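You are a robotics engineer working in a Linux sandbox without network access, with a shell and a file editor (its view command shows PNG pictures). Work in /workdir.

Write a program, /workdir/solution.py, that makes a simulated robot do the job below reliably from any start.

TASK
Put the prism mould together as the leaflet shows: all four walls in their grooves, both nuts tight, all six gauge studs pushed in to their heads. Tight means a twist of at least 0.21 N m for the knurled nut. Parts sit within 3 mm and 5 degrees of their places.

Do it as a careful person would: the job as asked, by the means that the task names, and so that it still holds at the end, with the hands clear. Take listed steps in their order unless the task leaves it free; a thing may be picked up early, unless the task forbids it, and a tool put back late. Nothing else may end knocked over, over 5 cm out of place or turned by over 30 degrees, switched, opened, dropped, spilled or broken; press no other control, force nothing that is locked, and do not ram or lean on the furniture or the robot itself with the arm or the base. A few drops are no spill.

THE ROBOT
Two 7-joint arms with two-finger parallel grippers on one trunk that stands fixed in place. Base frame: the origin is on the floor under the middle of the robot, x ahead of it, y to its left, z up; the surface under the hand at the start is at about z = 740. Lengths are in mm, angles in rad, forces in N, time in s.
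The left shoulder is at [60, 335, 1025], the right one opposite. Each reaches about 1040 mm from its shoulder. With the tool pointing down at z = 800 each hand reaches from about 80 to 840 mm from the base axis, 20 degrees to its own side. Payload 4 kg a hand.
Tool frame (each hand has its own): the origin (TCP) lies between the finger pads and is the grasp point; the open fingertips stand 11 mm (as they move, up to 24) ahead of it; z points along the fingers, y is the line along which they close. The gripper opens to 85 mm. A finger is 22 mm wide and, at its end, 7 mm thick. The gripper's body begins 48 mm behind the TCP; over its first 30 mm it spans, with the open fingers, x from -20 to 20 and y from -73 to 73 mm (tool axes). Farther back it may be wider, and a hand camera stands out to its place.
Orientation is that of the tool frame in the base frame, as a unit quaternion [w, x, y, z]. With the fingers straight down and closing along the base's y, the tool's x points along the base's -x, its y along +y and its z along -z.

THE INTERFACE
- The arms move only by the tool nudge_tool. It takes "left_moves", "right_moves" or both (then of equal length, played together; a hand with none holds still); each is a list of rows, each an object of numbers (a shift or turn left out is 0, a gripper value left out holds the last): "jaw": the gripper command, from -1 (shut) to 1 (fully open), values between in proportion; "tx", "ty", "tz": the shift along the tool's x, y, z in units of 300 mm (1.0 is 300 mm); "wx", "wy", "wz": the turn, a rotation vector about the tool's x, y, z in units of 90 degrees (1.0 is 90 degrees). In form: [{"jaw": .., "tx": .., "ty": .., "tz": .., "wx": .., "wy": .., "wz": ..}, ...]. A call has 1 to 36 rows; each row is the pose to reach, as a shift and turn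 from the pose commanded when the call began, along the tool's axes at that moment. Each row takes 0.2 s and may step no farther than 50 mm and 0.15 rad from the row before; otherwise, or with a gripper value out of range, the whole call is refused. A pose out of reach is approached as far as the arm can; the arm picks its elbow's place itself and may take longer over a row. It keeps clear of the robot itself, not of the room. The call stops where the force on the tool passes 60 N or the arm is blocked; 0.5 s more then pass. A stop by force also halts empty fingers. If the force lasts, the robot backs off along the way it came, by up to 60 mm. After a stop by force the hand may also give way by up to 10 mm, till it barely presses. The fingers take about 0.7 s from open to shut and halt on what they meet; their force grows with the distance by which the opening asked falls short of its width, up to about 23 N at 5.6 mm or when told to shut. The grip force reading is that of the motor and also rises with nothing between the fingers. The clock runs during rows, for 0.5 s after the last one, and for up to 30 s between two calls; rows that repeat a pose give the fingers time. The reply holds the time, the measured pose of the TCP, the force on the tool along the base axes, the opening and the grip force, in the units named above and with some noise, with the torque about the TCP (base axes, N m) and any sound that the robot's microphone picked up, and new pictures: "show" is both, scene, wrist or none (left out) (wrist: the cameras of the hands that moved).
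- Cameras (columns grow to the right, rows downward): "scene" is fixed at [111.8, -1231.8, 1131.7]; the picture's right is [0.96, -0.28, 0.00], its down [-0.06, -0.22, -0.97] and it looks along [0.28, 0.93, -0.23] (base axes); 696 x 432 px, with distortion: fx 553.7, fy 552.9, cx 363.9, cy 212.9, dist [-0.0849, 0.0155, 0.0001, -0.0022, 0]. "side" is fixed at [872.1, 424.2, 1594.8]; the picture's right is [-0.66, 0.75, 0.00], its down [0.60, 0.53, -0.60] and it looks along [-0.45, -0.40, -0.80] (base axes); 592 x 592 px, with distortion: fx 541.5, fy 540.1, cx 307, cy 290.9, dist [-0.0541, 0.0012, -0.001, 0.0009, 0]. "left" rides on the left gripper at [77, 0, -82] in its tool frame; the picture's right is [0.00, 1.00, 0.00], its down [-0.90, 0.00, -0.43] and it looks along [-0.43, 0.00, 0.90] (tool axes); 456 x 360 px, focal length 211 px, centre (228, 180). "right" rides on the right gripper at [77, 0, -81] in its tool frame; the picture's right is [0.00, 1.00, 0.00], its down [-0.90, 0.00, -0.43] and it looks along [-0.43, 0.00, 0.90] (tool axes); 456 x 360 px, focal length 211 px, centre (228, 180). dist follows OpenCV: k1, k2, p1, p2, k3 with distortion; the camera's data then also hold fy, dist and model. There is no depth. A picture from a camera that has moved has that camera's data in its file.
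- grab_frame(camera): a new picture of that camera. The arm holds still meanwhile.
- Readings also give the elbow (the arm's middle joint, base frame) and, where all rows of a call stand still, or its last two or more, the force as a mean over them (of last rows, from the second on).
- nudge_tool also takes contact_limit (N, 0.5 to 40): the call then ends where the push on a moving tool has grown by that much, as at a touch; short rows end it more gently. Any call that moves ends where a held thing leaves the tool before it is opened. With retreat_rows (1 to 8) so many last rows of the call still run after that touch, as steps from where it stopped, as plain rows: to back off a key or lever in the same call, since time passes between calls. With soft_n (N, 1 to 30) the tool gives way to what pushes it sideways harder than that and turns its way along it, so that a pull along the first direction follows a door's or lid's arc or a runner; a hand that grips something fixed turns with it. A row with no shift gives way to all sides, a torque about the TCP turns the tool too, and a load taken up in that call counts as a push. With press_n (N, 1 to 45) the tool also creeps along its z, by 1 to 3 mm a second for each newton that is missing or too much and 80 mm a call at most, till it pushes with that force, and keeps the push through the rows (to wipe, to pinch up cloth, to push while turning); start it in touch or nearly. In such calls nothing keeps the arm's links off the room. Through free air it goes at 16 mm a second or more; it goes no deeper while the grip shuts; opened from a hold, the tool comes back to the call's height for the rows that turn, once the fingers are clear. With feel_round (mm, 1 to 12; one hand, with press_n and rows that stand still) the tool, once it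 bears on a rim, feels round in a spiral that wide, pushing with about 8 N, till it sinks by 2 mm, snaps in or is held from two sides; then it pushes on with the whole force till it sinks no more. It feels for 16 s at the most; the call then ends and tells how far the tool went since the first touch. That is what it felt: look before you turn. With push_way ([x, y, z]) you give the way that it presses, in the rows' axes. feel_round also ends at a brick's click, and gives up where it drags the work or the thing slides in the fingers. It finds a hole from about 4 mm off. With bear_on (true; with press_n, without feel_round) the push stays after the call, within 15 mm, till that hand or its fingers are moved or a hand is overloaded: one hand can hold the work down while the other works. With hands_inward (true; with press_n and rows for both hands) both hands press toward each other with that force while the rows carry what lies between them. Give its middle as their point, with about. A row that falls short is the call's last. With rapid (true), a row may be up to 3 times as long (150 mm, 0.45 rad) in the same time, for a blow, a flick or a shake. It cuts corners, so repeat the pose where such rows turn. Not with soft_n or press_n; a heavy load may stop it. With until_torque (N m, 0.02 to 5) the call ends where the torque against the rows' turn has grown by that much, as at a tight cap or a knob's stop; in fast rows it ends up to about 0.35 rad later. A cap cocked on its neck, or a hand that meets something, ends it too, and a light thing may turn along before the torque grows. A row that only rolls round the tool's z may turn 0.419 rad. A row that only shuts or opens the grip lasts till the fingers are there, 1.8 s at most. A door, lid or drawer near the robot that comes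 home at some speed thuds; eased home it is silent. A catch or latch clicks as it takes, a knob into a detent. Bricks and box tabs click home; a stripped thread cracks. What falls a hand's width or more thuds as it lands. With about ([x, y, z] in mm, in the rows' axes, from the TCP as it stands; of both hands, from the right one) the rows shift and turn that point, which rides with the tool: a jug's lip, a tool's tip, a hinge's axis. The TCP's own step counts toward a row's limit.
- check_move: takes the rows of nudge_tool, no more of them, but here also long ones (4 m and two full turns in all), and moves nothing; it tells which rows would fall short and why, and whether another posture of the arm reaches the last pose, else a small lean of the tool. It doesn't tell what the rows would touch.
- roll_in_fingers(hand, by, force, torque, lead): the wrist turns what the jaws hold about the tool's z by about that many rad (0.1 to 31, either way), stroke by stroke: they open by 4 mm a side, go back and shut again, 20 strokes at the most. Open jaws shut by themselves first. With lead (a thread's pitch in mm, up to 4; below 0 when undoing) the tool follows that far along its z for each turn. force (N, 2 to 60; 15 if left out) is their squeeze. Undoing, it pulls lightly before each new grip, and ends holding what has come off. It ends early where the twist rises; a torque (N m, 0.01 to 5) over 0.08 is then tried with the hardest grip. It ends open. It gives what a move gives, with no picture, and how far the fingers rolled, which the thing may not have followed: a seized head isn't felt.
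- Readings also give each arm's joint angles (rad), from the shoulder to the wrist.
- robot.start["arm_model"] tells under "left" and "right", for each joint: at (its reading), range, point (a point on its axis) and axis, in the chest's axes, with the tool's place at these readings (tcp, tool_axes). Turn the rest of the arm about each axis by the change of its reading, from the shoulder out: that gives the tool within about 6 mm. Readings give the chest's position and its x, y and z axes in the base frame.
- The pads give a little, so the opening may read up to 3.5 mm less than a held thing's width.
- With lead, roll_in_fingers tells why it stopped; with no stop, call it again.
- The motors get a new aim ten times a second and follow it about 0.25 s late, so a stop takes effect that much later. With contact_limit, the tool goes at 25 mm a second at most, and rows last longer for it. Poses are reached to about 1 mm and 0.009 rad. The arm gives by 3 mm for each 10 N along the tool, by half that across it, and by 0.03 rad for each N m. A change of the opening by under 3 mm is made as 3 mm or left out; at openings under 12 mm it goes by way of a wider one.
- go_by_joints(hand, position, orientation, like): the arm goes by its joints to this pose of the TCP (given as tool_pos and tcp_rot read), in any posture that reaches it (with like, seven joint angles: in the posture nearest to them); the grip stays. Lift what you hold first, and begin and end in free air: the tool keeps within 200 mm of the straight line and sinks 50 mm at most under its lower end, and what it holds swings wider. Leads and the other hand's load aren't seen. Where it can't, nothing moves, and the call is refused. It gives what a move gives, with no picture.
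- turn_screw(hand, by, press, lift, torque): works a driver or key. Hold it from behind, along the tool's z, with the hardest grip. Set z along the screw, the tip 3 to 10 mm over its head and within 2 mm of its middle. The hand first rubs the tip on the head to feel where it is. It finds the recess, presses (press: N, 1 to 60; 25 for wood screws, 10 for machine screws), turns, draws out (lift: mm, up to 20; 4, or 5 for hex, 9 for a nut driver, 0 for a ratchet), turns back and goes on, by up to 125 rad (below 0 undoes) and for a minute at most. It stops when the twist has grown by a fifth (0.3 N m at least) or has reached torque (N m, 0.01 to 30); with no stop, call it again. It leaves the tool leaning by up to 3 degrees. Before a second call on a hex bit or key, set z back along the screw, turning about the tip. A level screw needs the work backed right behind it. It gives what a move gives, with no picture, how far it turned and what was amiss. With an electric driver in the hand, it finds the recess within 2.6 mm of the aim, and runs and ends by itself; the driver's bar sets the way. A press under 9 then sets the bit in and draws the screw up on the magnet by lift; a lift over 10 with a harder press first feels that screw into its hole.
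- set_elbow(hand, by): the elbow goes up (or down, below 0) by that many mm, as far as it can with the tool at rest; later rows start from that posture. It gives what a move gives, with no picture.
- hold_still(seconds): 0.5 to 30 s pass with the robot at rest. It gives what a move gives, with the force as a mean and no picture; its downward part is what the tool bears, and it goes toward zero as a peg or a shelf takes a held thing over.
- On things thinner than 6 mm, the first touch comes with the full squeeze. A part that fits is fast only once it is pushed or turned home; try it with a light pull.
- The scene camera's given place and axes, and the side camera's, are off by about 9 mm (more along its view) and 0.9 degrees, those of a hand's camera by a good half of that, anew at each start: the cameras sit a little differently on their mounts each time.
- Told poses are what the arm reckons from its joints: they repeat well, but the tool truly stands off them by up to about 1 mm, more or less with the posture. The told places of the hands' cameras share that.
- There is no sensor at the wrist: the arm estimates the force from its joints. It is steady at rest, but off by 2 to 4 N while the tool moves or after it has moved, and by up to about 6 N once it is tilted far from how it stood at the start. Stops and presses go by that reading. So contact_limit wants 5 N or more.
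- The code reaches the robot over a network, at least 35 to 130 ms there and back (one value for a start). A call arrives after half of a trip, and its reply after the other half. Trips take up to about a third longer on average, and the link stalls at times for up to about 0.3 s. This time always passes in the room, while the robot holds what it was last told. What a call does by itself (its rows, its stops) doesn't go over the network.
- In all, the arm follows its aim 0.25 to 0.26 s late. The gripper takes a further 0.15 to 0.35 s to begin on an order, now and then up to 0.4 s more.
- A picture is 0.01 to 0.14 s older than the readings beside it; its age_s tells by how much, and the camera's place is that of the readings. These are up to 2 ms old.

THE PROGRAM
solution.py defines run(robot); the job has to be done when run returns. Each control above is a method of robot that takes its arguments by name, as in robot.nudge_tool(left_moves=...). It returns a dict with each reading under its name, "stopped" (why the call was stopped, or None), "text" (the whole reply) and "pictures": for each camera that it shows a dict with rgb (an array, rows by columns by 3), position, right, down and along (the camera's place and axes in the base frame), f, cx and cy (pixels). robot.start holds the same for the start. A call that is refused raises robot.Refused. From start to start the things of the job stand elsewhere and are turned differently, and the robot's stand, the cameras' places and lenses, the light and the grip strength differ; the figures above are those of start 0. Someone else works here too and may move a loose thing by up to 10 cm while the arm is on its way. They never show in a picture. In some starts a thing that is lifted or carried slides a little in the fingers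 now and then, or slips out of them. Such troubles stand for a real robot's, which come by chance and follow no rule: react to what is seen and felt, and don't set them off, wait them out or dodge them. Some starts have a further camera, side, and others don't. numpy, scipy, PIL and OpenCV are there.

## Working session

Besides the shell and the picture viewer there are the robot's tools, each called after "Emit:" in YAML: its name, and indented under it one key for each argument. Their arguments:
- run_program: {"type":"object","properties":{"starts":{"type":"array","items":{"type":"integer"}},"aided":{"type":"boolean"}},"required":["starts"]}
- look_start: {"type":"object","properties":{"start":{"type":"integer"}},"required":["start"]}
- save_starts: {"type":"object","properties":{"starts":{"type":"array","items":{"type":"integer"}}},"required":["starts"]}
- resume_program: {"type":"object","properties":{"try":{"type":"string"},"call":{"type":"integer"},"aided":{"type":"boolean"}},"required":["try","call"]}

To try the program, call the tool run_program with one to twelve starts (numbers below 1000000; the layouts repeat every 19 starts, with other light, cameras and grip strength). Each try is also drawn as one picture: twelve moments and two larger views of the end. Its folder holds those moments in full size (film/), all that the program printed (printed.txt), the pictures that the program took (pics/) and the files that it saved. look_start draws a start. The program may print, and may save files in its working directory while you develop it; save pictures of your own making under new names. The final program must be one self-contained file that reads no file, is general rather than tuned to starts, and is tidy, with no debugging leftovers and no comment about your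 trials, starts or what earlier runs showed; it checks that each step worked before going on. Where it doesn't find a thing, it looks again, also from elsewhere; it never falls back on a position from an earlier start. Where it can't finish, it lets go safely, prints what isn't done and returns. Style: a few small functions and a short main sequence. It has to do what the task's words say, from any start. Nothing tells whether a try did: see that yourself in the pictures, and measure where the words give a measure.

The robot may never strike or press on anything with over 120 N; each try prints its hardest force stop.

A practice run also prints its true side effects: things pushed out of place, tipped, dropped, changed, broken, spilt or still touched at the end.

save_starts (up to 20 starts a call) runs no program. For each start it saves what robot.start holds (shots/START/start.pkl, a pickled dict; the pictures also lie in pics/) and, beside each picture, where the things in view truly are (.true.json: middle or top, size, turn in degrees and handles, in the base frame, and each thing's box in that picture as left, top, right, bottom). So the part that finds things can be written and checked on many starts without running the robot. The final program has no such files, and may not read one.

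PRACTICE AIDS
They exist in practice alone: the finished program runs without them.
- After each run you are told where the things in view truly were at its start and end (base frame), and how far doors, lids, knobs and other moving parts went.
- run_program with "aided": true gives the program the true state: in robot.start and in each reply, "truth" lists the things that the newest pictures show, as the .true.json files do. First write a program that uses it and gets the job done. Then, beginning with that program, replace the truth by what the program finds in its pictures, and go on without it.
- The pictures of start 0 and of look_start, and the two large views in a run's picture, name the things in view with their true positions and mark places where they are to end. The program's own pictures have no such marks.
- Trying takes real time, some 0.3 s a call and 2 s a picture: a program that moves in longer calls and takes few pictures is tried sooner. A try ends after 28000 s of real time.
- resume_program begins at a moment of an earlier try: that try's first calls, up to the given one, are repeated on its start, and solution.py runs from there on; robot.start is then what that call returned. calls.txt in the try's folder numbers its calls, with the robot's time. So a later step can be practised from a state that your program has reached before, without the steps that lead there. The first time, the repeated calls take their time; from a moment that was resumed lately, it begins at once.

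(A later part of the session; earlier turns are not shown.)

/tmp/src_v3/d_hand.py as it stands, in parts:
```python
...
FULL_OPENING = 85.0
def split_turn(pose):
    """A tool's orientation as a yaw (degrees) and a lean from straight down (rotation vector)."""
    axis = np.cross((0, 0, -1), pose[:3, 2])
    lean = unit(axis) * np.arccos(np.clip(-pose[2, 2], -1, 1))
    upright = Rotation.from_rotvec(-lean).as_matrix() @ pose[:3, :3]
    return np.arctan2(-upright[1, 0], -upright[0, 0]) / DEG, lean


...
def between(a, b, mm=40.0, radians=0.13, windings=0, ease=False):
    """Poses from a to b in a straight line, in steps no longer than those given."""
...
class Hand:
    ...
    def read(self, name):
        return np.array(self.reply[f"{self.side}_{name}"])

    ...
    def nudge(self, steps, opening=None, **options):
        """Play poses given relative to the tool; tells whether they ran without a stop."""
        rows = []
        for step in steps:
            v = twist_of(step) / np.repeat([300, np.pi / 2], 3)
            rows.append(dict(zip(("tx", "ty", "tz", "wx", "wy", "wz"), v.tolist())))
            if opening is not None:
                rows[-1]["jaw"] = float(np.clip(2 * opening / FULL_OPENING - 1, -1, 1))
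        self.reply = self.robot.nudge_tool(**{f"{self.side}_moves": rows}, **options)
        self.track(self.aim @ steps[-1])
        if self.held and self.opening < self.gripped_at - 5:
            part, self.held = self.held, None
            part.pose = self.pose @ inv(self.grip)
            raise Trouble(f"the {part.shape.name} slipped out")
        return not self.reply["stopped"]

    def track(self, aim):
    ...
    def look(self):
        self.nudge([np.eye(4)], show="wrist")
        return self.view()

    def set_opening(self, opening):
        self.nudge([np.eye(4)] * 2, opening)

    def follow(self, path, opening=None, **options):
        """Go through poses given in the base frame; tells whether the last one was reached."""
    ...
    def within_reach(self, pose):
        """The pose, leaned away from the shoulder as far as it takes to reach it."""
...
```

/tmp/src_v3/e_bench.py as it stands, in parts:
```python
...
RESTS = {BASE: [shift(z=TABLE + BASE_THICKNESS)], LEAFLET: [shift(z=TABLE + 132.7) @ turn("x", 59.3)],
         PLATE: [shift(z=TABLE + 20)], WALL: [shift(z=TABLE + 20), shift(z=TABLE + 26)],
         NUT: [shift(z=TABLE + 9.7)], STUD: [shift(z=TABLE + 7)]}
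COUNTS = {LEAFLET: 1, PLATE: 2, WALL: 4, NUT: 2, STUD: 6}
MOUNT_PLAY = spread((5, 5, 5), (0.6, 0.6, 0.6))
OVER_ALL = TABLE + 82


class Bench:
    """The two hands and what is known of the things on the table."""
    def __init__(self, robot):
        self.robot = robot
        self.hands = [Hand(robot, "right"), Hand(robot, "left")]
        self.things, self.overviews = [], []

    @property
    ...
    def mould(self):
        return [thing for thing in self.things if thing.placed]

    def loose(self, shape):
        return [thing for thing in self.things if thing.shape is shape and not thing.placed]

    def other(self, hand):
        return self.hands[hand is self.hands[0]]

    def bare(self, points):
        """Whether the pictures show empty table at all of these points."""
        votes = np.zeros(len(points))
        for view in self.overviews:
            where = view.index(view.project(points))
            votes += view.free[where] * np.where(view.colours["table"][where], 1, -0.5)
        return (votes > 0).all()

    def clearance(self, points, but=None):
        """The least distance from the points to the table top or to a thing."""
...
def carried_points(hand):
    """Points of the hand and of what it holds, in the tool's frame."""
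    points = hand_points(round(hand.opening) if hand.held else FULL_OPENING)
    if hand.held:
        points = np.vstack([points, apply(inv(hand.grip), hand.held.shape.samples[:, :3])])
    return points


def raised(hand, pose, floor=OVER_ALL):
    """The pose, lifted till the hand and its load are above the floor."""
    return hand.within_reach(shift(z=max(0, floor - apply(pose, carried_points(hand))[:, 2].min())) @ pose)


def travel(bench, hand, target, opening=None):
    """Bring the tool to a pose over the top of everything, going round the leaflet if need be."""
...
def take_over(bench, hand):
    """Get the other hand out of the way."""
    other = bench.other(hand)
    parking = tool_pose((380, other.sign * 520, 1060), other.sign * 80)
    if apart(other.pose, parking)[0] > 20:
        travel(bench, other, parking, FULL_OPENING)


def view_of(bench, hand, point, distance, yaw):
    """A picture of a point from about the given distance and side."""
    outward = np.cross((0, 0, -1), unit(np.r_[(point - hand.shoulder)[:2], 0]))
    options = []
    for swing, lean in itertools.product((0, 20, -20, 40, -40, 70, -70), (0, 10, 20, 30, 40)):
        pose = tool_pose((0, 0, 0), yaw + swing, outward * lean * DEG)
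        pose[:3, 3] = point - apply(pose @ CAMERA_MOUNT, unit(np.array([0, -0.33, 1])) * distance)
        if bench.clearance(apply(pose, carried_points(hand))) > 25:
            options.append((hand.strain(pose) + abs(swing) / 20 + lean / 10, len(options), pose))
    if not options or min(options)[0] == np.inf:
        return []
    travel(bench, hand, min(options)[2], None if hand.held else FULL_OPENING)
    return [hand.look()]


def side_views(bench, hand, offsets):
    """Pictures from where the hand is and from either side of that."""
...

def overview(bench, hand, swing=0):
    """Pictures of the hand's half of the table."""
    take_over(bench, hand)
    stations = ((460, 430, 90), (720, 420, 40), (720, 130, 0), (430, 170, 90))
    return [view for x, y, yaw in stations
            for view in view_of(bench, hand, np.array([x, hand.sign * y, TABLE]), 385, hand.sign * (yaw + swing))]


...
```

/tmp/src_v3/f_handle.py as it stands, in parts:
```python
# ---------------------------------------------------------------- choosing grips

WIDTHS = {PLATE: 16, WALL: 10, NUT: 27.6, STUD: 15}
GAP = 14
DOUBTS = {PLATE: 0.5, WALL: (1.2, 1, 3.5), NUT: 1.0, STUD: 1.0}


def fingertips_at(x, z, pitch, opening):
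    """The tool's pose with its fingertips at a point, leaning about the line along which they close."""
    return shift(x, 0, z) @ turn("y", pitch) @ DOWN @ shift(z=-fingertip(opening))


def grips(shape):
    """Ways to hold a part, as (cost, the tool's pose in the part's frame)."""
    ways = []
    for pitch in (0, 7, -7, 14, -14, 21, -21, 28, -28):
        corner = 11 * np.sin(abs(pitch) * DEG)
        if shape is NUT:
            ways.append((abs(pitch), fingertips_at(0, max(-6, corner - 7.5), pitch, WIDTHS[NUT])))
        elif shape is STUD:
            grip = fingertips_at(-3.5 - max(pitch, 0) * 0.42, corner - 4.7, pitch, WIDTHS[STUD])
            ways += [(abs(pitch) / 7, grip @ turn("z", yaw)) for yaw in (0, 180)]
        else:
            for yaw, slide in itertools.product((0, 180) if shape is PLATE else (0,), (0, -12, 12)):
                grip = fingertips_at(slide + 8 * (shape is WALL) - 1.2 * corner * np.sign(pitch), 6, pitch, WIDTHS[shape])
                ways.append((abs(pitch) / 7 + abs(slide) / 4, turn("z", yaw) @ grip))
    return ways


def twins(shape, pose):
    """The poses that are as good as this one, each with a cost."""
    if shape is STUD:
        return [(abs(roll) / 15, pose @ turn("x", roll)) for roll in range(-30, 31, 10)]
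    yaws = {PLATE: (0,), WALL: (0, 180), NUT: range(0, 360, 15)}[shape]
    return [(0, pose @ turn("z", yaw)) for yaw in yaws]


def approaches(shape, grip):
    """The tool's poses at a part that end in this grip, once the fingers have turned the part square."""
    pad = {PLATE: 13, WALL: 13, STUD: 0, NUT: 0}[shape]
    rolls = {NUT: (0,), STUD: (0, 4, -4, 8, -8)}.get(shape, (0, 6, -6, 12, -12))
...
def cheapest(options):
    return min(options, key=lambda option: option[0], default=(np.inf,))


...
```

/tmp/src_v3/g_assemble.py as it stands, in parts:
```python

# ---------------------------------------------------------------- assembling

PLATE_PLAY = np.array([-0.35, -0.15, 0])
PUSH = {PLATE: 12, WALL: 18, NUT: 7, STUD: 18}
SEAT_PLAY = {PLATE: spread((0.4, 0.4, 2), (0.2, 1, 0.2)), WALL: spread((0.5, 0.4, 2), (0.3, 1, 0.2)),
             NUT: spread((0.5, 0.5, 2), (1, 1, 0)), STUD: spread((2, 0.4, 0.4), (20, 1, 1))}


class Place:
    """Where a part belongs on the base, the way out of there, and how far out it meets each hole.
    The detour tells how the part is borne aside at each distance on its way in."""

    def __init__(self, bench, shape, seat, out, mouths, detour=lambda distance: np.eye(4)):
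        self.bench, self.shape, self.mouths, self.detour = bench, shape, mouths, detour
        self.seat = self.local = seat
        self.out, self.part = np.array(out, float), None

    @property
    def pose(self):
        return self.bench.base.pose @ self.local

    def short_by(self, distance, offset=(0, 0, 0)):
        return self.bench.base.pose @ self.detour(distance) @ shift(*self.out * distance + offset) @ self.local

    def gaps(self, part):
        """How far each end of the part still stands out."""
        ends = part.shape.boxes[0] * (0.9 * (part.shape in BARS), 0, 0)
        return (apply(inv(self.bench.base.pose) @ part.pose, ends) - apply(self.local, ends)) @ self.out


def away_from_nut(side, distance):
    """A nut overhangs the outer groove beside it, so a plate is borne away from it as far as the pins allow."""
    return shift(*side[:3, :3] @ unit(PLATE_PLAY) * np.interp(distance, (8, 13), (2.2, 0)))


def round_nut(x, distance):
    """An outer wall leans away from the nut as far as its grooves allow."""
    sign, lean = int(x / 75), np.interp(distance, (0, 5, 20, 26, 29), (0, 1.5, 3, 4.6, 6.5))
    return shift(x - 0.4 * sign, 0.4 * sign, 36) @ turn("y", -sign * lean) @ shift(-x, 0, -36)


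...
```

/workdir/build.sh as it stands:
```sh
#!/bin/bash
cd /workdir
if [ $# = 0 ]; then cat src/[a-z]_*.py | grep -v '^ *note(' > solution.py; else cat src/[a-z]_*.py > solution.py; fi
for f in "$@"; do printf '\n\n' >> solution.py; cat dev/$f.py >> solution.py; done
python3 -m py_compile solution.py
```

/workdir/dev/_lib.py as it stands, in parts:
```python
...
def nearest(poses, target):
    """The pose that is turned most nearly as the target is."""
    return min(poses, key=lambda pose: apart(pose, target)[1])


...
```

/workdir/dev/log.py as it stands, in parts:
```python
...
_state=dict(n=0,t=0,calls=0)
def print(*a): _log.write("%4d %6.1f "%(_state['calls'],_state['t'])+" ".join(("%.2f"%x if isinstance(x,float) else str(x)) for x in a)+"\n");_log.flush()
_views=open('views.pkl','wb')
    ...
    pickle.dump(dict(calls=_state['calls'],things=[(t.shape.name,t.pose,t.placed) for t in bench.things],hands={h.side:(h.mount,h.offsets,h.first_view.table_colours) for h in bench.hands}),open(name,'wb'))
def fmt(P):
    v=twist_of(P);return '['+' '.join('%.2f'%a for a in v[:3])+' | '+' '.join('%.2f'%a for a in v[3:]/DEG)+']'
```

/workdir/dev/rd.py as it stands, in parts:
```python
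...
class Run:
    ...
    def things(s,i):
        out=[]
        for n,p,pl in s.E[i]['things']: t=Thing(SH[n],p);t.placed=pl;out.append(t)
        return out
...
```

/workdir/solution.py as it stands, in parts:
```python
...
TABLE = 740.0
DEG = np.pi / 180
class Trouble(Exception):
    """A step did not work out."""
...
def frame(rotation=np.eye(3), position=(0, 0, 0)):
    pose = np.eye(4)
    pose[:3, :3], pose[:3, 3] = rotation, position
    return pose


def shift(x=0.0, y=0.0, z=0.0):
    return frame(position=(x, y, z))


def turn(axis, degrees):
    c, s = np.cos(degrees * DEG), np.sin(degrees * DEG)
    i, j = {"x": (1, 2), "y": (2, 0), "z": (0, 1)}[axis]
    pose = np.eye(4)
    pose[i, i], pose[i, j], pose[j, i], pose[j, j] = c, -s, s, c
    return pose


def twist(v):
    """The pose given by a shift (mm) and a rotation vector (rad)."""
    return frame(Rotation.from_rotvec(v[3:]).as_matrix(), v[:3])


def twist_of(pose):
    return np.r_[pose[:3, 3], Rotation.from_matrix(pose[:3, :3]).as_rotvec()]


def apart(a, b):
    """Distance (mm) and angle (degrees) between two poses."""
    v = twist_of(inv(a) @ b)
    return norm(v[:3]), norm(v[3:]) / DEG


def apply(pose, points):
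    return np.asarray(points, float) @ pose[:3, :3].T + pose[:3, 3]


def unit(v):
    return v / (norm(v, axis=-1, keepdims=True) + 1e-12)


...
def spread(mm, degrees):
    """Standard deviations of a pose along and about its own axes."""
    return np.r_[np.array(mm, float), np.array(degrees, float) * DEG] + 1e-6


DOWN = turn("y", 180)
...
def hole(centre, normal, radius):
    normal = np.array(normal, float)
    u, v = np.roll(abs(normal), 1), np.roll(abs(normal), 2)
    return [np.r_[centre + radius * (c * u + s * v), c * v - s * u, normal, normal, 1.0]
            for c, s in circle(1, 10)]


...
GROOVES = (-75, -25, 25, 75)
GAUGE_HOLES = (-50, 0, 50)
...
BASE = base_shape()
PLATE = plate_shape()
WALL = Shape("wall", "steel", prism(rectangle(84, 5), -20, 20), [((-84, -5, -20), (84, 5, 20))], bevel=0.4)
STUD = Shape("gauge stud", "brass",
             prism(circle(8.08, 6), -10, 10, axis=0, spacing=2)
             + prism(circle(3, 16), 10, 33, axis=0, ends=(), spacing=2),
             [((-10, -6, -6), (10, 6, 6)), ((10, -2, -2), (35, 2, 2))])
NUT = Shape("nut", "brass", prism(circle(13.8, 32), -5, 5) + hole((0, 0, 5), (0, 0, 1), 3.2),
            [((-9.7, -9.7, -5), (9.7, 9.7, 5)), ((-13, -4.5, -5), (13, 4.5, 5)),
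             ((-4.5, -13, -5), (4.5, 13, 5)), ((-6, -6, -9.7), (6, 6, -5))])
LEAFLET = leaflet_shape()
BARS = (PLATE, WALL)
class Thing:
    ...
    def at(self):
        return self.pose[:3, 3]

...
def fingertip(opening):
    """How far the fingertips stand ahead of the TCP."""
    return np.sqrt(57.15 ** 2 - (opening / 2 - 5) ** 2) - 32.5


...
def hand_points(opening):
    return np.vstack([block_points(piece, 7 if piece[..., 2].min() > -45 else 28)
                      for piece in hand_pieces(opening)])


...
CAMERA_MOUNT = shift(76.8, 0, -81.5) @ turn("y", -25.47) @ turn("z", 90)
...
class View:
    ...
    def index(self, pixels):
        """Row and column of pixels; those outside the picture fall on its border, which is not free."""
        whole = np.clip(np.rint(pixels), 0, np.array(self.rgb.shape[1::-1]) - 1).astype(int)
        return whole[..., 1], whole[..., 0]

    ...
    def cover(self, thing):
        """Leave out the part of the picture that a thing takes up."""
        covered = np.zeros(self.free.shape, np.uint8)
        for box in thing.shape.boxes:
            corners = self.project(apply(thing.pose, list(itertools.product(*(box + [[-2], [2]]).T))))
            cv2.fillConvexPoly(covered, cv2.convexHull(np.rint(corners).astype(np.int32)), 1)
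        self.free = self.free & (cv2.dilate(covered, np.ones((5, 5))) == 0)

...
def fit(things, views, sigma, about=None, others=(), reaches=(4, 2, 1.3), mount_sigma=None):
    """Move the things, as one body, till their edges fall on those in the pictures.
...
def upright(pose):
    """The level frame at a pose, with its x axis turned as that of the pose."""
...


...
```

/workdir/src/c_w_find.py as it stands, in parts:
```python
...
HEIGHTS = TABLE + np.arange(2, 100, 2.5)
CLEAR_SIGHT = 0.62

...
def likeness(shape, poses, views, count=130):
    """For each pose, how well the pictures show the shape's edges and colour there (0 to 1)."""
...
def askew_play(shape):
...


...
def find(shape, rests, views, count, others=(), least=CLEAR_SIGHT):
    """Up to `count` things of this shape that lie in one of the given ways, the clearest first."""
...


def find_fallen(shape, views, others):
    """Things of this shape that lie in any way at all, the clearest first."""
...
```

```bash
cd /workdir; python3 - <<'EOF'
def sub(path, old, new):
    s=open(path).read(); assert s.count(old)==1,(path,old,s.count(old)); open(path,'w').write(s.replace(old,new))
e='src/e_bench.py'
sub(e,'''        self.things, self.overviews = [], []
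''','''        self.things, self.lost, self.overviews, self.failed_grips = [], [], [], []
''')
sub(e,'''        return [thing for thing in self.things if thing.shape is shape and not thing.placed]
''','''        return [thing for thing in self.things if thing.shape is shape and not (thing.placed or thing.askew)]

    def missing(self, shape):
        return COUNTS[shape] - sum(thing.shape is shape for thing in self.things)

    def move_mould(self, pose):
        change = pose @ inv(self.base.pose)
        for part in self.mould:
            part.pose = change @ part.pose
''')
sub(e,'hand.held.shape.samples[:, :3]','hand.held.shape.points')
s=open(e).read(); i=s.index('def overview(')
s=s[:i]+'''def overview(bench, hand, swing):
    """Pictures of the hand's half of the table."""
    take_over(bench, hand)
    stations = ((460, 430, 90), (720, 420, 40), (720, 130, 0), (430, 170, 90))
    return [view for x, y, yaw in stations
            for view in view_of(bench, hand, np.array([x, hand.sign * y, TABLE]), 385, hand.sign * (yaw + swing))]


def find_base(views):
    """The base, seen by a camera that is not yet calibrated."""
    hand, trials = views[0].hand, []
    guesses = [thing for view in views for thing in find(BASE, RESTS[BASE], [view], 1, least=0.3)]
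    for guess, quarter in itertools.product(sorted(guesses, key=lambda thing: -thing.score)[:4], (0, 90)):
        pose = guess.pose @ turn("z", quarter)
        share = fit([Thing(BASE, pose)], views, BASE_PLAY, reaches=(10, 7, 5, 3, 2, 1.3), mount_sigma=MOUNT_PLAY)
        trials.append((-share, pose))
        hand.mount = CAMERA_MOUNT
    if not trials:
        raise Trouble("the base is not in sight")
    return Thing(BASE, cheapest(trials)[1])


def calibrate(bench, hand, views, swing):
    """Find how the camera sits on the hand from these pictures and more of the base; gives all of them."""
    base = find_base(views)
    for yaw in (20, 110, 200, 280):
        views = views + view_of(bench, hand, base.at, 290, hand.sign * (yaw + swing))
    share = fit([base], views, BASE_PLAY, reaches=(20, 14, 10, 7, 5, 3, 2, 1.3, 1.3), mount_sigma=MOUNT_PLAY)
    note("calibrate", hand.side, share, base.at)
    if share < 0.8:
        hand.mount = CAMERA_MOUNT
        raise Trouble("the pictures of the base do not agree")
    hand.calibrated = base.placed = True
    if bench.things and norm(bench.base.at - base.at) < 4:
        hand.bias = (bench.base.at - base.at) * (1, 1, 0)
        hand.aim = hand.pose
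    else:
        bench.things = [base]
    return views


def see_mould(bench, views, play=1.0):
    """Measure where the mould stands, and tell how well the pictures agree with that."""
    level = shift(z=RESTS[BASE][0][2, 3] - bench.base.at[2]) @ upright(bench.base.pose) @ inv(bench.base.pose)
    landmarks = [part for part in bench.mould if part.shape in (BASE, PLATE)]
    others = [thing for thing in bench.things if thing is not views[0].hand.held and thing not in landmarks]
    group = [Thing(part.shape, level @ part.pose) for part in landmarks]
    share = fit(group, views, spread((play, play, 1), (0.15, 0.15, 0.3 * play)), others=others)
    note("mould", share, fmt(inv(bench.base.pose) @ group[0].pose), group[0].at)
    bench.move_mould(group[0].pose)
    return share


def find_mould(bench, views):
    """Find the mould where it was or wherever it has been moved to."""
    before, trials = bench.base.pose, []
    for pose in [before] + [base.pose for base in find(BASE, RESTS[BASE], views, 2, least=0.3)]:
        bench.move_mould(nearest([pose @ turn("z", yaw) for yaw in range(0, 360, 90)], before))
        see_mould(bench, views, 1 if pose is before else 4)
        trials.append((-see_mould(bench, views) - 0.03 * (pose is before), bench.base.pose))
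    doubt, pose = cheapest(trials)
    bench.move_mould(pose if doubt < -0.55 else before)
    if doubt >= -0.55:
        raise Trouble("the mould is not in sight")


def take_stock(bench, views):
    """Find the loose things that lie as they should, and keep in mind where the others were last."""
    before = [thing for thing in bench.things if not thing.placed]
    lost, unclear = [thing for thing in bench.lost if bench.missing(thing.shape)], []
    bench.things, bench.overviews = bench.mould + bench.loose(LEAFLET), views
    for shape in COUNTS:
        for thing in find(shape, RESTS[shape], views, bench.missing(shape), bench.things, least=0.45):
            (bench.things if thing.score > CLEAR_SIGHT else unclear).append(thing)
        note("stock", shape.name, *[f"{t.at.round()} {t.score:.2f}" for t in bench.things + unclear if t.shape is shape and not t.placed])
    bench.lost = [thing for thing in before
                  if all(norm(thing.at - other.at) > 8 for other in bench.loose(thing.shape))] + lost + unclear


def look_round(bench, swing):
    """Find the mould and the loose things."""
    views = []
    for hand in bench.hands:
        seen = overview(bench, hand, swing)
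        views += seen if hand.calibrated else calibrate(bench, hand, seen + [hand.first_view] * (not swing), swing)
    find_mould(bench, views)
    take_stock(bench, views)
'''
s=s.replace('MOUNT_PLAY = spread((5, 5, 5), (0.6, 0.6, 0.6))\n','MOUNT_PLAY = spread((5, 5, 5), (0.6, 0.6, 0.6))\nBASE_PLAY = spread((10, 10, 0.3), (0, 0, 3))\n')
s=s.replace('''            options.append((hand.strain(pose) + abs(swing) / 20 + lean / 10, len(options), pose))
    if not options or min(options)[0] == np.inf:
        return []
    travel(bench, hand, min(options)[2], None if hand.held else FULL_OPENING)
''','''            options.append((hand.strain(pose) + abs(swing) / 20 + lean / 10, pose))
    if cheapest(options)[0] == np.inf:
        return []
    travel(bench, hand, cheapest(options)[1], FULL_OPENING)
''')
open(e,'w').write(s)
sub('src/c_w_find.py','CLEAR_SIGHT = 0.62','CLEAR_SIGHT = 0.64')

open('src/f_handle.py','w').write('''

# ---------------------------------------------------------------- choosing grips

Grip = namedtuple("Grip", "cost pose width")
Move = namedtuple("Move", "cost hand grip goal part approach", defaults=[None] * 5)
TWINS = {shape: [turn("z", yaw) for yaw in range(0, 360, step)]
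         for shape, step in ((PLATE, 360), (WALL, 180), (NUT, 15), (STUD, 360))}
GAP = 14


def grip_at(cost, x, z, pitch, width, face=np.eye(4), spin=0):
    """A grip with the fingertips at a point under a face, leaning about the line along which they close."""
    tool = shift(x, 0, z) @ turn("y", pitch) @ DOWN @ turn("z", spin) @ shift(z=-fingertip(width))
    return Grip(cost, face @ tool, width)


def grips(shape, slides=(0, -12, 12)):
    """The ways to hold a part from its top."""
    ways = []
    for pitch in range(-28, 29, 7):
        cost, sine = abs(pitch) / 7, np.sin(pitch * DEG)
        corner = 11 * abs(sine)
        if shape is NUT:
            ways.append(grip_at(7 * cost, 0, max(-6, corner - 7.5), pitch, 28))
        elif shape is STUD:
            ways += [grip_at(cost, -3.5 - max(pitch, 0) * 0.42, corner - 4.7, pitch, 15, spin=spin) for spin in (0, 180)]
        elif shape is WALL:
            ways += [grip_at(cost + abs(x) / 4, x + 8 - 13 * sine, corner - 5, pitch, 10) for x in slides]
        else:
            ways += [grip_at(cost + abs(x) / 4, x - 13 * sine, 6, pitch, 16, turn("z", yaw))
                     for x in slides for yaw in (0, 180)]
    return ways


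def approaches(shape, grip):
    """The tool's poses at a part that end in this grip once the fingers have turned it square, with their costs."""
    pads = apply(grip.pose, (0, 0, fingertip(grip.width) - 7))
    rolls = {NUT: (0,), STUD: (0, 4, -4, 8, -8)}.get(shape, (0, 6, -6, 12, -12))
    return [(abs(roll) / 2, twin @ shift(*pads - grip.pose[:3, 2] * abs(roll) / 4) @ turn("x", roll)
             @ shift(*-pads) @ grip.pose) for roll in rolls for twin in TWINS[shape]]


def effort(bench, hand, part, tool, width, rise):
    """What it costs to have the opened hand at a part; infinite if it cannot be there."""
    strain = max(hand.strain(tool), hand.strain(shift(z=rise) @ tool))
    if strain == np.inf:
        return strain
    points = apply(tool, hand_points(round(width) + GAP))
    room = bench.clearance(points[points[:, 2] > TABLE + 8], part)
    if room < 1 or points[:, 2].min() < TABLE + 0.5:
        return np.inf
    failures = sum(abs((tool - other) * (80, 80, 80, 1)).max() < 6 for other in bench.failed_grips)
    return strain + max(0, 6 - room) * (part.shape is not STUD or room < 2) + 4 * failures


def deliveries(bench, part, pose, rise):
    """The ways to leave a part at a pose, the best first; the camera should be over the mould."""
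    goals = [(abs(roll) / 15, pose @ twin @ turn("x", roll)) for twin in TWINS[part.shape]
             for roll in (range(-30, 31, 10) if part.shape is STUD else (0,))]
    moves = []
    for hand, grip in itertools.product(bench.hands, grips(part.shape)):
        price, goal = cheapest((price + effort(bench, hand, part, goal @ grip.pose, grip.width, rise)
                                + norm((goal @ grip.pose @ CAMERA_MOUNT)[:2, 3] - bench.base.at[:2]) / 100, goal)
                               for price, goal in goals)
        if price < np.inf:
            moves.append(Move(grip.cost + price, hand, grip, goal))
    return sorted(moves, key=lambda move: move.cost)


def best_move(bench, part, start, moves):
    """The cheapest of these moves once the taking of a part lying at a pose is counted in."""
    best = Move(np.inf)
    for move in moves:
        for price, approach in approaches(part.shape, move.grip) if move.cost < best.cost else ():
            if move.cost + price < best.cost:
                price += effort(bench, move.hand, part, start @ approach, move.grip.width, 12)
                best = cheapest([best, move._replace(cost=move.cost + price, part=part, approach=approach)])
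    return best


def free_spots(bench, part, rest):
    """Poses in which the part could rest on bare table, those between the two arms first."""
    x, y = part.shape.half[:2] + (20, 35)
    patch = np.array(list(itertools.product(np.linspace(-x, x, 9), np.linspace(-y, y, 5), [TABLE])))
    spots = itertools.product(range(380, 730, 35), range(-490, 500, 35))
    for spot in sorted(spots, key=lambda spot: norm(np.subtract(spot, (430, 0)))):
        for pose in (shift(*spot) @ turn("z", yaw) for yaw in range(0, 360, 90)):
            points = apply(pose, patch)
            if bench.clearance(points + (0, 0, 12), part) > 11 and bench.bare(points):
                yield pose @ rest


def plan(bench, shape, moves):
    """Which part to take for one of these moves, and whether it goes straight there or first to a better spot."""
    parts = bench.loose(shape)
    direct, relay = cheapest([Move(np.inf)] + [best_move(bench, part, part.pose, moves) for part in parts]), Move(np.inf)
    for part in parts[:3] if moves and direct.cost > moves[0].cost + 6 else ():
        for spot in itertools.islice(free_spots(bench, part, RESTS[shape][0]), 24):
            onward = best_move(bench, part, spot, moves).cost + 4
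            if onward + 1 < min(direct.cost, relay.cost - 2):
                move = best_move(bench, part, part.pose, deliveries(bench, part, spot, 20))
                relay = cheapest([relay, move._replace(cost=move.cost + onward)])
    note("plan", shape.name, direct.cost, relay.cost)
    if min(direct.cost, relay.cost) == np.inf:
        raise Trouble(f"no hand can take a {shape.name} to its place")
    return cheapest([direct, relay]), direct.cost <= relay.cost


# ---------------------------------------------------------------- holding

PIVOT, BRASS_SLIDE = spread((1, 0.2, 0.5), (0.1, 8, 0.15)), spread((0.1, 0.2, 1.5), (0.1, 1.5, 0.15))
SLIDES = {PLATE: [(PIVOT, 5), (spread((1.5, 0.2, 1.5), (0.1, 1.5, 0.15)), 0.5)],
          WALL: [(PIVOT, 8), (spread((1.5, 0.2, 0.3), (0.1, 0.3, 0.15)), 1.1)],
          NUT: [(BRASS_SLIDE, 1)], STUD: [(BRASS_SLIDE, 1)]}


def look_closely(bench, hand, part):
    """Measure a part from just above it."""
    views = side_views(bench, hand, (38, -38, 0) if part.shape is WALL or part.askew else (0,))
    others = [thing for thing in bench.things if thing is not part]
    if part.askew:
        seen = [Thing(part.shape, part.pose)]
        seen = seen * (fit(seen, views, askew_play(part.shape) / 2, part.pose, others) > 0.5)
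    else:
        seen = find(part.shape, RESTS[part.shape], views, 2, others, least=0.55)
    for thing in seen:
        pose = nearest(thing.pose @ np.array(TWINS[part.shape]), part.pose)
        note("close look", thing.score, fmt(inv(part.pose) @ pose))
        if np.less(apart(part.pose, pose), (12, 15)).all():
            part.pose = pose
            return
    raise Trouble(f"the {part.shape.name} is no longer where it was")


def close_on(bench, hand, part, target, grip):
    """Bring the open fingers round a part and shut them."""
    hand.move(hand.within_reach(target @ shift(z=-36)), 15, opening=grip.width + GAP)
    hand.set_opening(grip.width + GAP)
    if hand.move(target, 5, contact_limit=10):
        hand.set_opening(0)
    note("gripped", hand.opening, hand.read("gripper_force"), fmt(inv(target) @ hand.pose))
    if not -4 < hand.opening - grip.width < 3:
        bench.failed_grips.append(target)
        raise Trouble(f"the fingers missed the {part.shape.name}")
    hand.held, hand.gripped_at = part, hand.opening
    hand.grip = grip.pose @ twist(twist_of(inv(target) @ hand.pose) * (1, 0, 1, 0, 1, 0))


def take_hold(bench, move):
    hand, part = move.hand, move.part
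    note("==", part.shape.name, hand.side, part.at, "width", move.grip.width, "cost", move.cost, "lean", split_turn(part.pose @ move.approach)[1] / DEG)
    take_over(bench, hand)
    travel(bench, hand, hand.within_reach(shift(z=76) @ part.pose @ move.approach), FULL_OPENING)
    look_closely(bench, hand, part)
    close_on(bench, hand, part, part.pose @ move.approach, move.grip)
    hand.grip = measure_grip(bench, hand, hand.look(), spread((2, 0.8, 0.1), (0.1, 0.05, 0.4)))


def pick(bench, move):
    take_hold(bench, move)
    move.hand.move(move.hand.within_reach(shift(z=25) @ move.hand.pose), 6)


def measure_grip(bench, hand, view, sigma):
    """The tool's pose in the frame of the held part, as a picture shows it."""
    part = Thing(hand.held.shape, view.tool @ inv(hand.grip))
    if abs(hand.grip[1, 1]) > 0.9:
        pads = frame(part.pose[:3, :3], apply(view.tool, (0, 0, 16)))
        fit([part], [view], sigma, about=pads, others=bench.mould, reaches=(6, 3, 2, 1.3))
    note("held", fmt(hand.grip @ inv(view.tool) @ part.pose), hand.opening, hand.force)
    return inv(part.pose) @ view.tool


def see_held(bench, hand, views):
    """Follow the part if its ends have moved in the fingers beyond doubt, and mask it in the views."""
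    part = hand.held
    ends = np.outer((-1, 1), part.shape.half * (1, 0, 0))
    for sigma, doubt in SLIDES[part.shape]:
        grip = measure_grip(bench, hand, views[-1], sigma)
        if abs(apply(hand.grip @ inv(grip), ends) - ends).max() > doubt:
            note("   moved")
            hand.grip = grip
            break
    for view in views:
        part.pose = view.tool @ inv(hand.grip)
        view.cover(part)


def let_go(hand, distance=24):
    """Open the fingers and draw them back."""
    hand.set_opening(hand.opening + (GAP if hand.release() else 6))
    hand.move(hand.within_reach(hand.aim @ shift(z=-distance)), 8)


def set_down(bench, hand, spot):
    part = hand.held
    travel(bench, hand, hand.within_reach(shift(z=50) @ spot @ hand.grip))
    see_held(bench, hand, [hand.look()])
    if hand.move(hand.within_reach(shift(z=6) @ spot @ hand.grip), 5, contact_limit=8):
        hand.move(shift(z=-1.5) @ spot @ hand.grip, 1.5, contact_limit=6)
    let_go(hand, 32)
    part.pose, part.askew = spot, False
''')
d='src/d_hand.py'
sub(d,'''            part, self.held = self.held, None
            part.pose = self.pose @ inv(self.grip)
            raise Trouble(f"the {part.shape.name} slipped out")
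        return not self.reply["stopped"]
''','''            raise Trouble(f"the {self.release().shape.name} slipped out")
        return not self.reply["stopped"]

    def release(self):
        """Note that the hand holds nothing now; gives what it held."""
        part, self.held = self.held, None
        if part:
            part.pose = self.pose @ inv(self.grip)
        return part
''')

open('src/g_assemble.py','w').write('''

# ---------------------------------------------------------------- assembling

PLATE_PLAY = np.array([-0.35, -0.15, 0])
PUSH = {PLATE: 12, WALL: 18, NUT: 7, STUD: 18}
SEAT_PLAY = {PLATE: spread((0.4, 0.4, 2), (0.2, 1, 0.2)), WALL: spread((0.5, 0.4, 2), (0.3, 1, 0.2)),
             NUT: spread((0.5, 0.5, 2), (1, 1, 0)), STUD: spread((2, 0.4, 0.4), (20, 1, 1))}
SEATED = 1.6


class Place:
    """Where a part belongs on the base, the way out of there, and how far out it meets each hole.
    The detour tells how the part is borne aside at each distance on its way in."""

    def __init__(self, bench, shape, seat, out, mouths, detour=lambda distance: np.eye(4)):
        self.bench, self.shape, self.mouths, self.detour = bench, shape, mouths, detour
        self.seat = self.local = seat
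        self.out, self.filled, self.tries = np.array(out, float), False, 0

    def short_by(self, distance, offset=(0, 0, 0)):
        return self.bench.base.pose @ self.detour(distance) @ shift(*self.out * distance + offset) @ self.local

    def outward(self, distance):
        return shift(*self.bench.base.pose[:3, :3] @ self.out * distance)

    def gaps(self, pose):
        """How far each end of a part at this pose still stands out."""
        ends = np.outer((-0.9, 0.9), self.shape.half * (self.shape in BARS, 0, 0))
        return (apply(inv(self.bench.base.pose) @ pose, ends) - apply(self.local, ends)) @ self.out

    def holds(self, part):
        """Whether a part is far enough in here to be taken home; a jammed one is better taken out."""
        if self.filled or part.shape is not self.shape or (self.tries % 3 == 2 and part.shape is not NUT):
            return False
        gaps = self.gaps(part.pose)
        aligned = self.outward(gaps.mean()) @ self.bench.base.pose @ self.seat
        distance, angle = apart(nearest(part.pose @ np.array(TWINS[self.shape]), aligned), aligned)
        return distance < 2.5 and angle < 10 and -3 < gaps.max() < self.mouths[-1] - 4


def away_from_nut(side, distance):
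    """A nut overhangs the outer groove beside it, so a plate is borne away from it as far as the pins allow."""
    return shift(*side[:3, :3] @ unit(PLATE_PLAY) * np.interp(distance, (8, 13), (2.2, 0)))


def end_first(x, distance):
    """A wall dips one end into its groove and bears against it till the other end is in, too.
    An outer wall also leans away from the nut that overhangs that other end."""
    sign, outer = np.sign(x), abs(x) > 50
    lean = outer * np.interp(distance, (0, 5, 20, 26, 31), (0, 1, 2.2, 3.5, 5))
    aside = outer * np.interp(distance, (50.5, 53), (0, 2))
    along = np.interp(distance, (26, 32, 42, 44.5), (0.3, 1.3, 1.3, -1))
    dip = np.interp(distance, (30, 44), (0, 3))
    return (shift(x - sign * aside, sign * along, 36) @ turn("y", -sign * lean) @ shift(-x, -84 * sign, distance - 36)
            @ turn("x", -sign * dip) @ shift(0, 84 * sign, -distance))


def leaflet_places(bench):
    """The places in the leaflet's order."""
    sides, up = (np.eye(4), turn("z", 180)), (0, 0, 1)
    plates = [side @ shift(0, -88, 20) @ shift(*PLATE_PLAY) for side in sides]
    return ([Place(bench, PLATE, plate, up, (55, 20), partial(away_from_nut, plate)) for plate in plates]
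            + [Place(bench, NUT, side @ shift(92, -88, 49.7), up, (15,)) for side in sides]
            + [Place(bench, WALL, shift(x, 0, 20) @ turn("z", 90), up, (40,), partial(end_first, x)) for x in GROOVES]
            + [Place(bench, STUD, plate @ shift(x, -18, 0) @ turn("z", 90), -plate[:3, 1], (25,))
               for plate in plates for x in GAUGE_HOLES])


def observe(hand, place, views, new=None):
    """Look at the held part and the mould together; tells how far the part still has to go."""
    new = new or [hand.look()]
    see_held(place.bench, hand, new)
    views[:] = views[:3] + new
    if see_mould(place.bench, views) < 0.5:
        raise Trouble("the mould is no longer where it was")
    note("   off", fmt(inv(place.bench.base.pose @ place.local) @ hand.held.pose), "gap", place.gaps(hand.held.pose))
    return place.gaps(hand.held.pose).max()


def feed(hand, place, start, end, limit, sway=0.0):
    """Bring the part along its way. With a sway it circles a little to find its hole; a wall only goes to and fro."""
    across = np.array([1.0, 0, 0])
    other_way = np.cross(place.out, across) * (place.shape is not WALL)
    count = 2 + int(abs(end - start) * (3.3 if sway else 0.5))
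    path = []
    for k, distance in enumerate(np.linspace(start, end, count)):
        radius = sway * (0.35 + 0.65 * abs(np.sin(0.37 * k))) * (2 < k < count - 1)
        offset = radius * (np.cos(k) * across + np.sin(k) * other_way)
        path.append(hand.within_reach(place.short_by(distance, offset) @ hand.grip))
    return hand.follow(between(hand.aim, path[0], 4, 0.03) + path[1:], contact_limit=limit)


def back_out(hand, place):
    gap = place.gaps(hand.pose @ inv(hand.grip)).min()
    hand.move(hand.within_reach(place.outward(max(0, place.mouths[0] + 6 - gap)) @ hand.aim), 4, contact_limit=30)


def thread_on(hand, place, views):
    """Take a plate, nut or stud through each of its holes, swaying more widely at each try."""
    hand.move(hand.within_reach(place.short_by(place.mouths[0] + 6) @ hand.grip), 5, contact_limit=10)
    gap = observe(hand, place, views)
    for mouth in place.mouths:
        for sway in (0.9 * (place.shape is not STUD), 1.5, 2.2, 3.0):
            note("attempt", mouth, sway)
            feed(hand, place, gap, mouth + 2.5, 10)
            feed(hand, place, mouth + 2.5, mouth - 6, 12, sway)
            gap = observe(hand, place, views)
            if gap < mouth - 3.7:
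                break
        else:
            raise Trouble(f"the {place.shape.name} does not find its way in")


def level(hand, place):
    """Stand the held wall on the plates beside its grooves, which tells its height and slope in the fingers."""
    stand = place.bench.base.pose @ shift(-16 * np.sign(place.seat[0, 3]), 0, 40) @ place.local
    hand.move(hand.within_reach(shift(z=10) @ stand @ hand.grip), 5, contact_limit=10)
    if hand.move(hand.within_reach(shift(z=-8) @ stand @ hand.grip), 1.5, contact_limit=10):
        raise Trouble("the wall does not come to stand on the plates")
    note("level", fmt(inv(stand) @ hand.pose @ inv(hand.grip)))
    hand.grip = twist(twist_of(inv(stand) @ hand.pose @ inv(hand.grip)) * (0, 0, 1, 0, 1, 0)) @ hand.grip


def slot_in(hand, place, views):
    """Take a wall into both of its grooves."""
    for sway in (1.6, 2.0, 2.5):
        note("attempt", sway)
        level(hand, place)
        observe(hand, place, views)
        feed(hand, place, 57, 51, 10)
        if feed(hand, place, 51, 33, 20, sway):
            feed(hand, place, 33, 22, 18)
        if observe(hand, place, views) < 33:
            return
        back_out(hand, place)
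    raise Trouble("the wall does not find its way in")


def insert(bench, hand, place):
    """Take the held part to its place and start it there."""
    views = []
    travel(bench, hand, raised(hand, place.short_by(place.mouths[0] + 9) @ hand.grip))
    try:
        observe(hand, place, views, side_views(bench, hand, (32, -32, 0)))
        (slot_in if place.shape is WALL else thread_on)(hand, place, views)
    except Trouble:
        if hand.held:
            bench.failed_grips.append(bench.base.pose @ place.local @ hand.grip)
            back_out(hand, place)
        raise


def tighten(hand):
    """Run the held nut down and twist it tight."""
    def roll(**options):
        hand.reply = hand.robot.roll_in_fingers(hand=hand.side, lead=1.0, **options)
        hand.aim = hand.pose
        return "twist" in (hand.reply["stopped"] or "")

    hand.release()
    if not any(roll(by=31.0, force=15, torque=0.23) for _ in range(6)):
        raise Trouble("the nut does not come tight")
    roll(by=2.0, force=30, torque=0.3)


def check(bench, hand, place, part):
    """Look at a part that was let go; tells how far it stands out of its place."""
    hand.move(raised(hand, hand.aim), 15, opening=FULL_OPENING)
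    views = side_views(bench, hand, (45, -45, 0))
    gap = max(0, place.gaps(part.pose).mean())
    see_mould(bench, views)
    part.pose = place.outward(gap) @ bench.base.pose @ place.local
    share = fit([part], views, SEAT_PLAY[part.shape], about=part.pose, others=bench.things, reaches=(6, 3, 2, 1.3))
    note("seated", share, fmt(inv(bench.base.pose @ place.local) @ part.pose), place.gaps(part.pose))
    if share < 0.55:
        raise Trouble(f"the {part.shape.name} is not in its place")
    return place.gaps(part.pose).max()


def press(hand, place, part):
    """Push the end that stands out with the shut fingertips."""
    gaps = place.gaps(part.pose)
    if part.shape is STUD:
        touch = shift(-21 - 20 * max(0, -hand.grip[0, 2]), 0, -3)
    else:
        touch = shift((-58, 58)[gaps.argmax()], 0, 20)
    tool = place.bench.base.pose @ place.local @ touch @ frame(hand.grip[:3, :3]) @ shift(z=-fingertip(0))
    before = place.outward(gaps.max() + 6) @ tool
    hand.set_opening(0)
    hand.move(raised(hand, before), 15)
    if hand.move(hand.within_reach(before), 5, contact_limit=10):
        hand.move(place.outward(-8) @ tool, 1.5, contact_limit=30)
        part.pose = place.outward(max(0, gaps.mean() - apart(before, hand.pose)[0] + 6)) @ place.short_by(0)
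    hand.move(hand.within_reach(place.outward(6) @ hand.aim), 5)
    hand.move(raised(hand, hand.aim), 15)


def finish(bench, hand, place):
    """Take the held part home, let go and see that it sits."""
    part = hand.held
    place.tries += 1
    feed(hand, place, place.gaps(hand.pose @ inv(hand.grip)).max(), -3, PUSH[part.shape])
    if part.shape is NUT:
        tighten(hand)
    let_go(hand, 32 if part.shape is WALL else 24)
    presses = 0 if part.shape is NUT else 3
    while check(bench, hand, place, part) > SEATED:
        if not presses:
            raise Trouble(f"the {part.shape.name} does not go home")
        press(hand, place, part)
        presses -= 1
    part.pose, part.placed, part.askew, place.filled = bench.base.pose @ place.local, True, False, True


def ways_into(bench, place, part, rise):
    """The moves that leave a part in a place; a nut is only turned by an upright tool."""
    moves = deliveries(bench, part, bench.base.pose @ place.seat, rise)
    return [move for move in moves if part.shape is not NUT or move.grip.pose[2, 2] < -0.999]


def fetch(bench, place):
    """Bring a loose part and start it in its place; gives the hand that holds it."""
    parts = bench.loose(place.shape)
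    moves = ways_into(bench, place, parts[0], (place.mouths[0] - 4) * place.out[2]) if parts else []
    for _ in range(4):
        move, direct = plan(bench, place.shape, moves)
        pick(bench, move)
        if direct:
            place.local = inv(bench.base.pose) @ move.goal
            insert(bench, move.hand, place)
            return move.hand
        set_down(bench, move.hand, move.goal)
    raise Trouble(f"no {place.shape.name} comes within reach")


def take_up(bench, place, part):
    """Take hold of a part that is already started in its place; gives the hand."""
    for move in ways_into(bench, place, part, 0)[:1]:
        place.local = inv(bench.base.pose) @ move.goal
        part.pose = place.outward(place.gaps(part.pose).mean()) @ move.goal
        take_hold(bench, move._replace(part=part, approach=move.grip.pose))
        return move.hand
    raise Trouble(f"no hand can reach the {part.shape.name}")


def fill(bench, place):
    started = [thing for thing in bench.things if thing.askew and place.holds(thing)]
    finish(bench, take_up(bench, place, started[0]) if started else fetch(bench, place), place)
''')

open('src/h_recover.py','w').write('''

# ---------------------------------------------------------------- putting right what has fallen

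FLIPS = {PLATE: [np.eye(4), turn("y", 180)], WALL: [np.eye(4), turn("x", 180)], NUT: [np.eye(4)],
         STUD: [turn("x", roll) for roll in range(0, 360, 5)]}
OFF_MIDDLE = 23


def views_round(bench, point, swing):
    """Close pictures from four sides of a point."""
    hand = bench.hands[int(point[1] > 0)]
    take_over(bench, hand)
    stations = [apply(shift(*point[:2], TABLE + 20) @ turn("z", yaw + swing), (85, 0, 0)) for yaw in range(45, 360, 90)]
    return [view for station in stations for view in view_of(bench, hand, station, 240, hand.sign * (40 + swing))]


def suspects(bench, shape):
    """Where to look for a missing part: where it was last, on the mould, and where the overviews hint at it."""
    yield from [thing for thing in bench.lost if thing.shape is shape][:3]
    yield bench.base
    yield from find_fallen(shape, bench.overviews, bench.things)[:3]


def interpret(part, last):
    """Settle which way up a found part is, going by how it last lay, and whether it lies askew."""
    hint = last.pose[:3, 0] * (last.shape is PLATE)
    part.pose = max((part.pose @ flip for flip in FLIPS[part.shape]), key=lambda pose: pose[2, 2] + pose[:3, 0] @ hint)
    rests = [shift(z=-part.at[2]) @ upright(part.pose) @ rest for rest in RESTS[part.shape]]
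    rests = [rest for rest in rests if np.less(apart(rest, part.pose), (2.5, 4 if part.shape in BARS else 8)).all()]
    part.askew, part.pose = not rests, rests[0] if rests else part.pose


def search(bench, shape, swing):
    """Find a part that was not seen lying as it should."""
    for suspect in suspects(bench, shape):
        views = views_round(bench, suspect.at, swing)
        for part in find_fallen(shape, views, bench.things):
            witnesses = sum(likeness(shape, part.pose[None], [view])[0] > 0.3 for view in views)
            note("fallen?", shape.name, part.score, witnesses, part.at, part.pose[2, :3])
            if part.score > CLEAR_SIGHT and witnesses > 1 and norm(part.at - suspect.at) < 220:
                interpret(part, next((thing for thing in bench.lost if thing.shape is shape), bench.base))
                return part
    raise Trouble(f"a {shape.name} is missing")


def odd_grips(shape):
    """Ways to hold a part that has toppled or, for a stud, lies between two walls."""
    if shape is STUD:
        return [grip_at(8 + abs(pitch) / 7, 0, abs(pitch) / 5 - 4.7, pitch, 45, shift(12.5) @ turn("z", yaw))
                for yaw in (90, -90) for pitch in (0, 7, -7, 14, -14)]
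    if shape is NUT:
        return [grip_at(8 + abs(pitch % 90 - 45) / -15 + z / 2, 0, z, 0, 28, turn("y", pitch))
                for pitch in range(90, 271, 15) for z in (-2.7, 0)]
    return [grip_at(8 + abs(pitch) / 5 + lift, x, abs(pitch) / 5 + lift + 2.3 - shape.half[1], pitch, 40,
                    turn("x", roll), spin)
            for roll, spin, x, pitch, lift in itertools.product(
                (90, -90), (0, 180), (OFF_MIDDLE, -OFF_MIDDLE), (0, 10, -10, 20, -20), (0, 3))]


def meetings(giver, taking):
    """Poses of the held part, with their costs, at which the two hands lean toward each other."""
    axes = [giver.grip[:3, 2], taking[:3, 2], giver.grip[:3, 0]]
    half = np.arccos(np.clip(axes[0] @ axes[1], -1, 1)) / 2
    aims = [(0, side * np.sin(half), -np.cos(half)) for side in (-giver.sign, giver.sign)] + [(1, 0, 0)]
    square = frame(Rotation.align_vectors(aims, axes, weights=(1, 1, 0.01))[0].as_matrix())
    points = np.vstack([giver.held.shape.points] + [apply(tool, hand_points(FULL_OPENING)) for tool in (giver.grip, taking)])
    for yaw, pitch in itertools.product((0, 25, -25, 50, -50), (0, 30, -30)):
        turned = turn("z", yaw) @ turn("y", pitch) @ square
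        height = OVER_ALL + 2 - apply(turned, points)[:, 2].min()
        for x, y in itertools.product((450, 520), (-120, 0, 120)):
            yield abs(yaw) / 25 + abs(pitch) / 10 + abs(y) / 120 + (x - 450) / 70, shift(x, y, height) @ turned


def hand_over(bench, giver):
    """Pass the held part to the other hand, which takes it from its top; gives that hand."""
    def fingers(tool, width):
        return np.vstack([apply(tool, hand_points(round(width) + gap)) for gap in (0, GAP)])

    taker, part, back, options = bench.other(giver), giver.held, shift(z=-60), []
    giving = cKDTree(fingers(giver.grip, giver.opening))
    slides = np.array([OFF_MIDDLE, -OFF_MIDDLE]) - 8 * (part.shape is WALL)
    for grip, twin in itertools.product(grips(part.shape, slides), TWINS[part.shape]):
        taking = twin @ grip.pose
        if taking[2, 2] < -0.999 and giving.query(fingers(taking, grip.width))[0].min() > 3.8:
            options += [(cost + sum(hand.strain(pose @ tool) + hand.strain(pose @ tool @ back)
                                    for hand, tool in ((giver, giver.grip), (taker, taking))), pose, taking, grip)
                        for cost, pose in meetings(giver, taking)]
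    if cheapest(options)[0] == np.inf:
        raise Trouble(f"the hands cannot pass the {part.shape.name}")
    _, pose, taking, grip = cheapest(options)
    note("hand over", _, pose[:3, 3], pose[:3, 0])
    travel(bench, giver, pose @ giver.grip)
    part.pose = giver.pose @ inv(giver.grip)
    travel(bench, taker, part.pose @ taking @ back, grip.width + GAP)
    close_on(bench, taker, part, part.pose @ taking, grip)
    let_go(giver, 60)
    return taker


def put_aside(bench, hand):
    """Leave the held part on a free spot, lying so that the hand is above it."""
    part = hand.held
    take_over(bench, hand)
    rest = min((turn(axis, angle) for axis in "xy" for angle in range(0, 360, 90)), key=lambda r: (r @ hand.grip)[2, 2])
    spots = free_spots(bench, part, shift(z=TABLE - apply(rest, part.shape.points)[:, 2].min()) @ rest)
    cost, *spot = cheapest((effort(bench, hand, part, shift(z=2) @ spot @ hand.grip, hand.opening, 20) + k / 10, spot)
                           for k, spot in enumerate(itertools.islice(spots, 80)))
    if cost == np.inf:
        raise Trouble(f"there is no room for the {part.shape.name}")
    set_down(bench, hand, *spot)


def rescue(bench, part):
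    """Take up a part that lies askew and stand it on the table."""
    ways = grips(part.shape, (0, -12, 12, -26, 26)) + odd_grips(part.shape)
    move = best_move(bench, part, part.pose, [Move(grip.cost, hand, grip) for hand in bench.hands for grip in ways])
    if move.cost == np.inf:
        raise Trouble(f"no hand can take up the fallen {part.shape.name}")
    pick(bench, move)
    put_aside(bench, move.hand if move.grip.pose[2, 2] < -0.8 else hand_over(bench, move.hand))


def tidy(bench, places, swing):
    """Account for every part; what lies askew and is not started in a place is put back on the table."""
    for shape in (PLATE, WALL, NUT, STUD):
        while bench.missing(shape):
            bench.things.append(search(bench, shape, swing))
    for part in sorted(bench.things, key=lambda thing: -thing.at[2]):
        if part.askew and not any(place.holds(part) for place in places):
            rescue(bench, part)


def free_hands(bench):
    """Draw the empty hands back and put down what the others hold."""
    for hand in sorted(bench.hands, key=lambda hand: bool(hand.held)):
        if hand.held:
            put_aside(bench, hand)
        elif hand.opening < FULL_OPENING - 10:
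            let_go(hand, 40)


def leave(bench):
    """End with the hands empty and away from the mould."""
    try:
        free_hands(bench)
        for hand in bench.hands:
            take_over(bench, hand)
    except (Trouble, bench.robot.Refused) as trouble:
        print(trouble)
        for hand in bench.hands:
            if hand.release():
                hand.move(shift(z=TABLE - hand.pose[2, 3]) @ hand.aim, 5, contact_limit=8)
            let_go(hand, 60)


# ---------------------------------------------------------------- the job

def work(bench, places, swings):
    """Fill the places in their order, and look at everything anew whenever a step goes wrong."""
    for swing in swings:
        try:
            free_hands(bench)
            look_round(bench, swing)
            tidy(bench, places, swing)
            for place in places:
                if not place.filled:
                    fill(bench, place)
            return
        except (Trouble, bench.robot.Refused) as trouble:
            print(f"Looking again: {trouble}")


def run(robot):
    bench = Bench(robot)
    places = leaflet_places(bench)
    work(bench, places, [0] + [25, -25, 10, -10] * 4)
    leave(bench)
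    left = [place.shape.name for place in places if not place.filled]
    print(f"Not in place: {', '.join(left)}" if left else "The mould is put together.")
''')
EOF
sed -i 's/^def print(\*a): /def note(*a): /; s/^def fmt(P):/print=note\ndef fmt(P):/' dev/log.py; ./build.sh log && python3 -m pyflakes solution.py 2>/dev/null | head; cat dev/pl.py
```

```text
from off import *
import _lib
_lib.print=lambda *a:None
for s in [int(a) for a in sys.argv[1:]] or SURVEYS:
    H,V,T=loadcal(s);b=Bench.__new__(Bench);b.hands=[H['right'],H['left']];b.overviews=V
    b.things=sorted(T,key=lambda t:t.shape is not BASE);b.base.placed=True
    b.things+=find(LEAFLET,RESTS[LEAFLET],V,1);line=''
    t0=time.time()
    for pl in leaflet_places(b):
        line+=' '+pl.shape.name.split()[-1][0].upper()+':'
        try:
            for k in range(3):
                direct,(part,hand,ap,goal)=plan(b,pl);grip=inv(squared(inv(ap))) if part.shape is not NUT else fingertips_at(0,-6,0,27.6)
                roll=abs(np.arcsin((part.pose@ap)[2,1])/DEG);part.pose=goal
                if part.shape is WALL and ap[0,0]>0: grip=turn('z',180)@grip
                line+=hand.side[0]+('~%d'%round(roll) if roll>1 else '')+(',%d'%round(norm(split_turn(goal@grip)[1])/DEG)+'/%d'%hand.posture(goal@grip)[0] if direct else '>')
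                if direct: part.placed=True;break
        except Trouble as e: line+='FAIL'
    print(s,'%.0fs'%(time.time()-t0),b.things[-1].at[:2].round(),line,flush=True)
```

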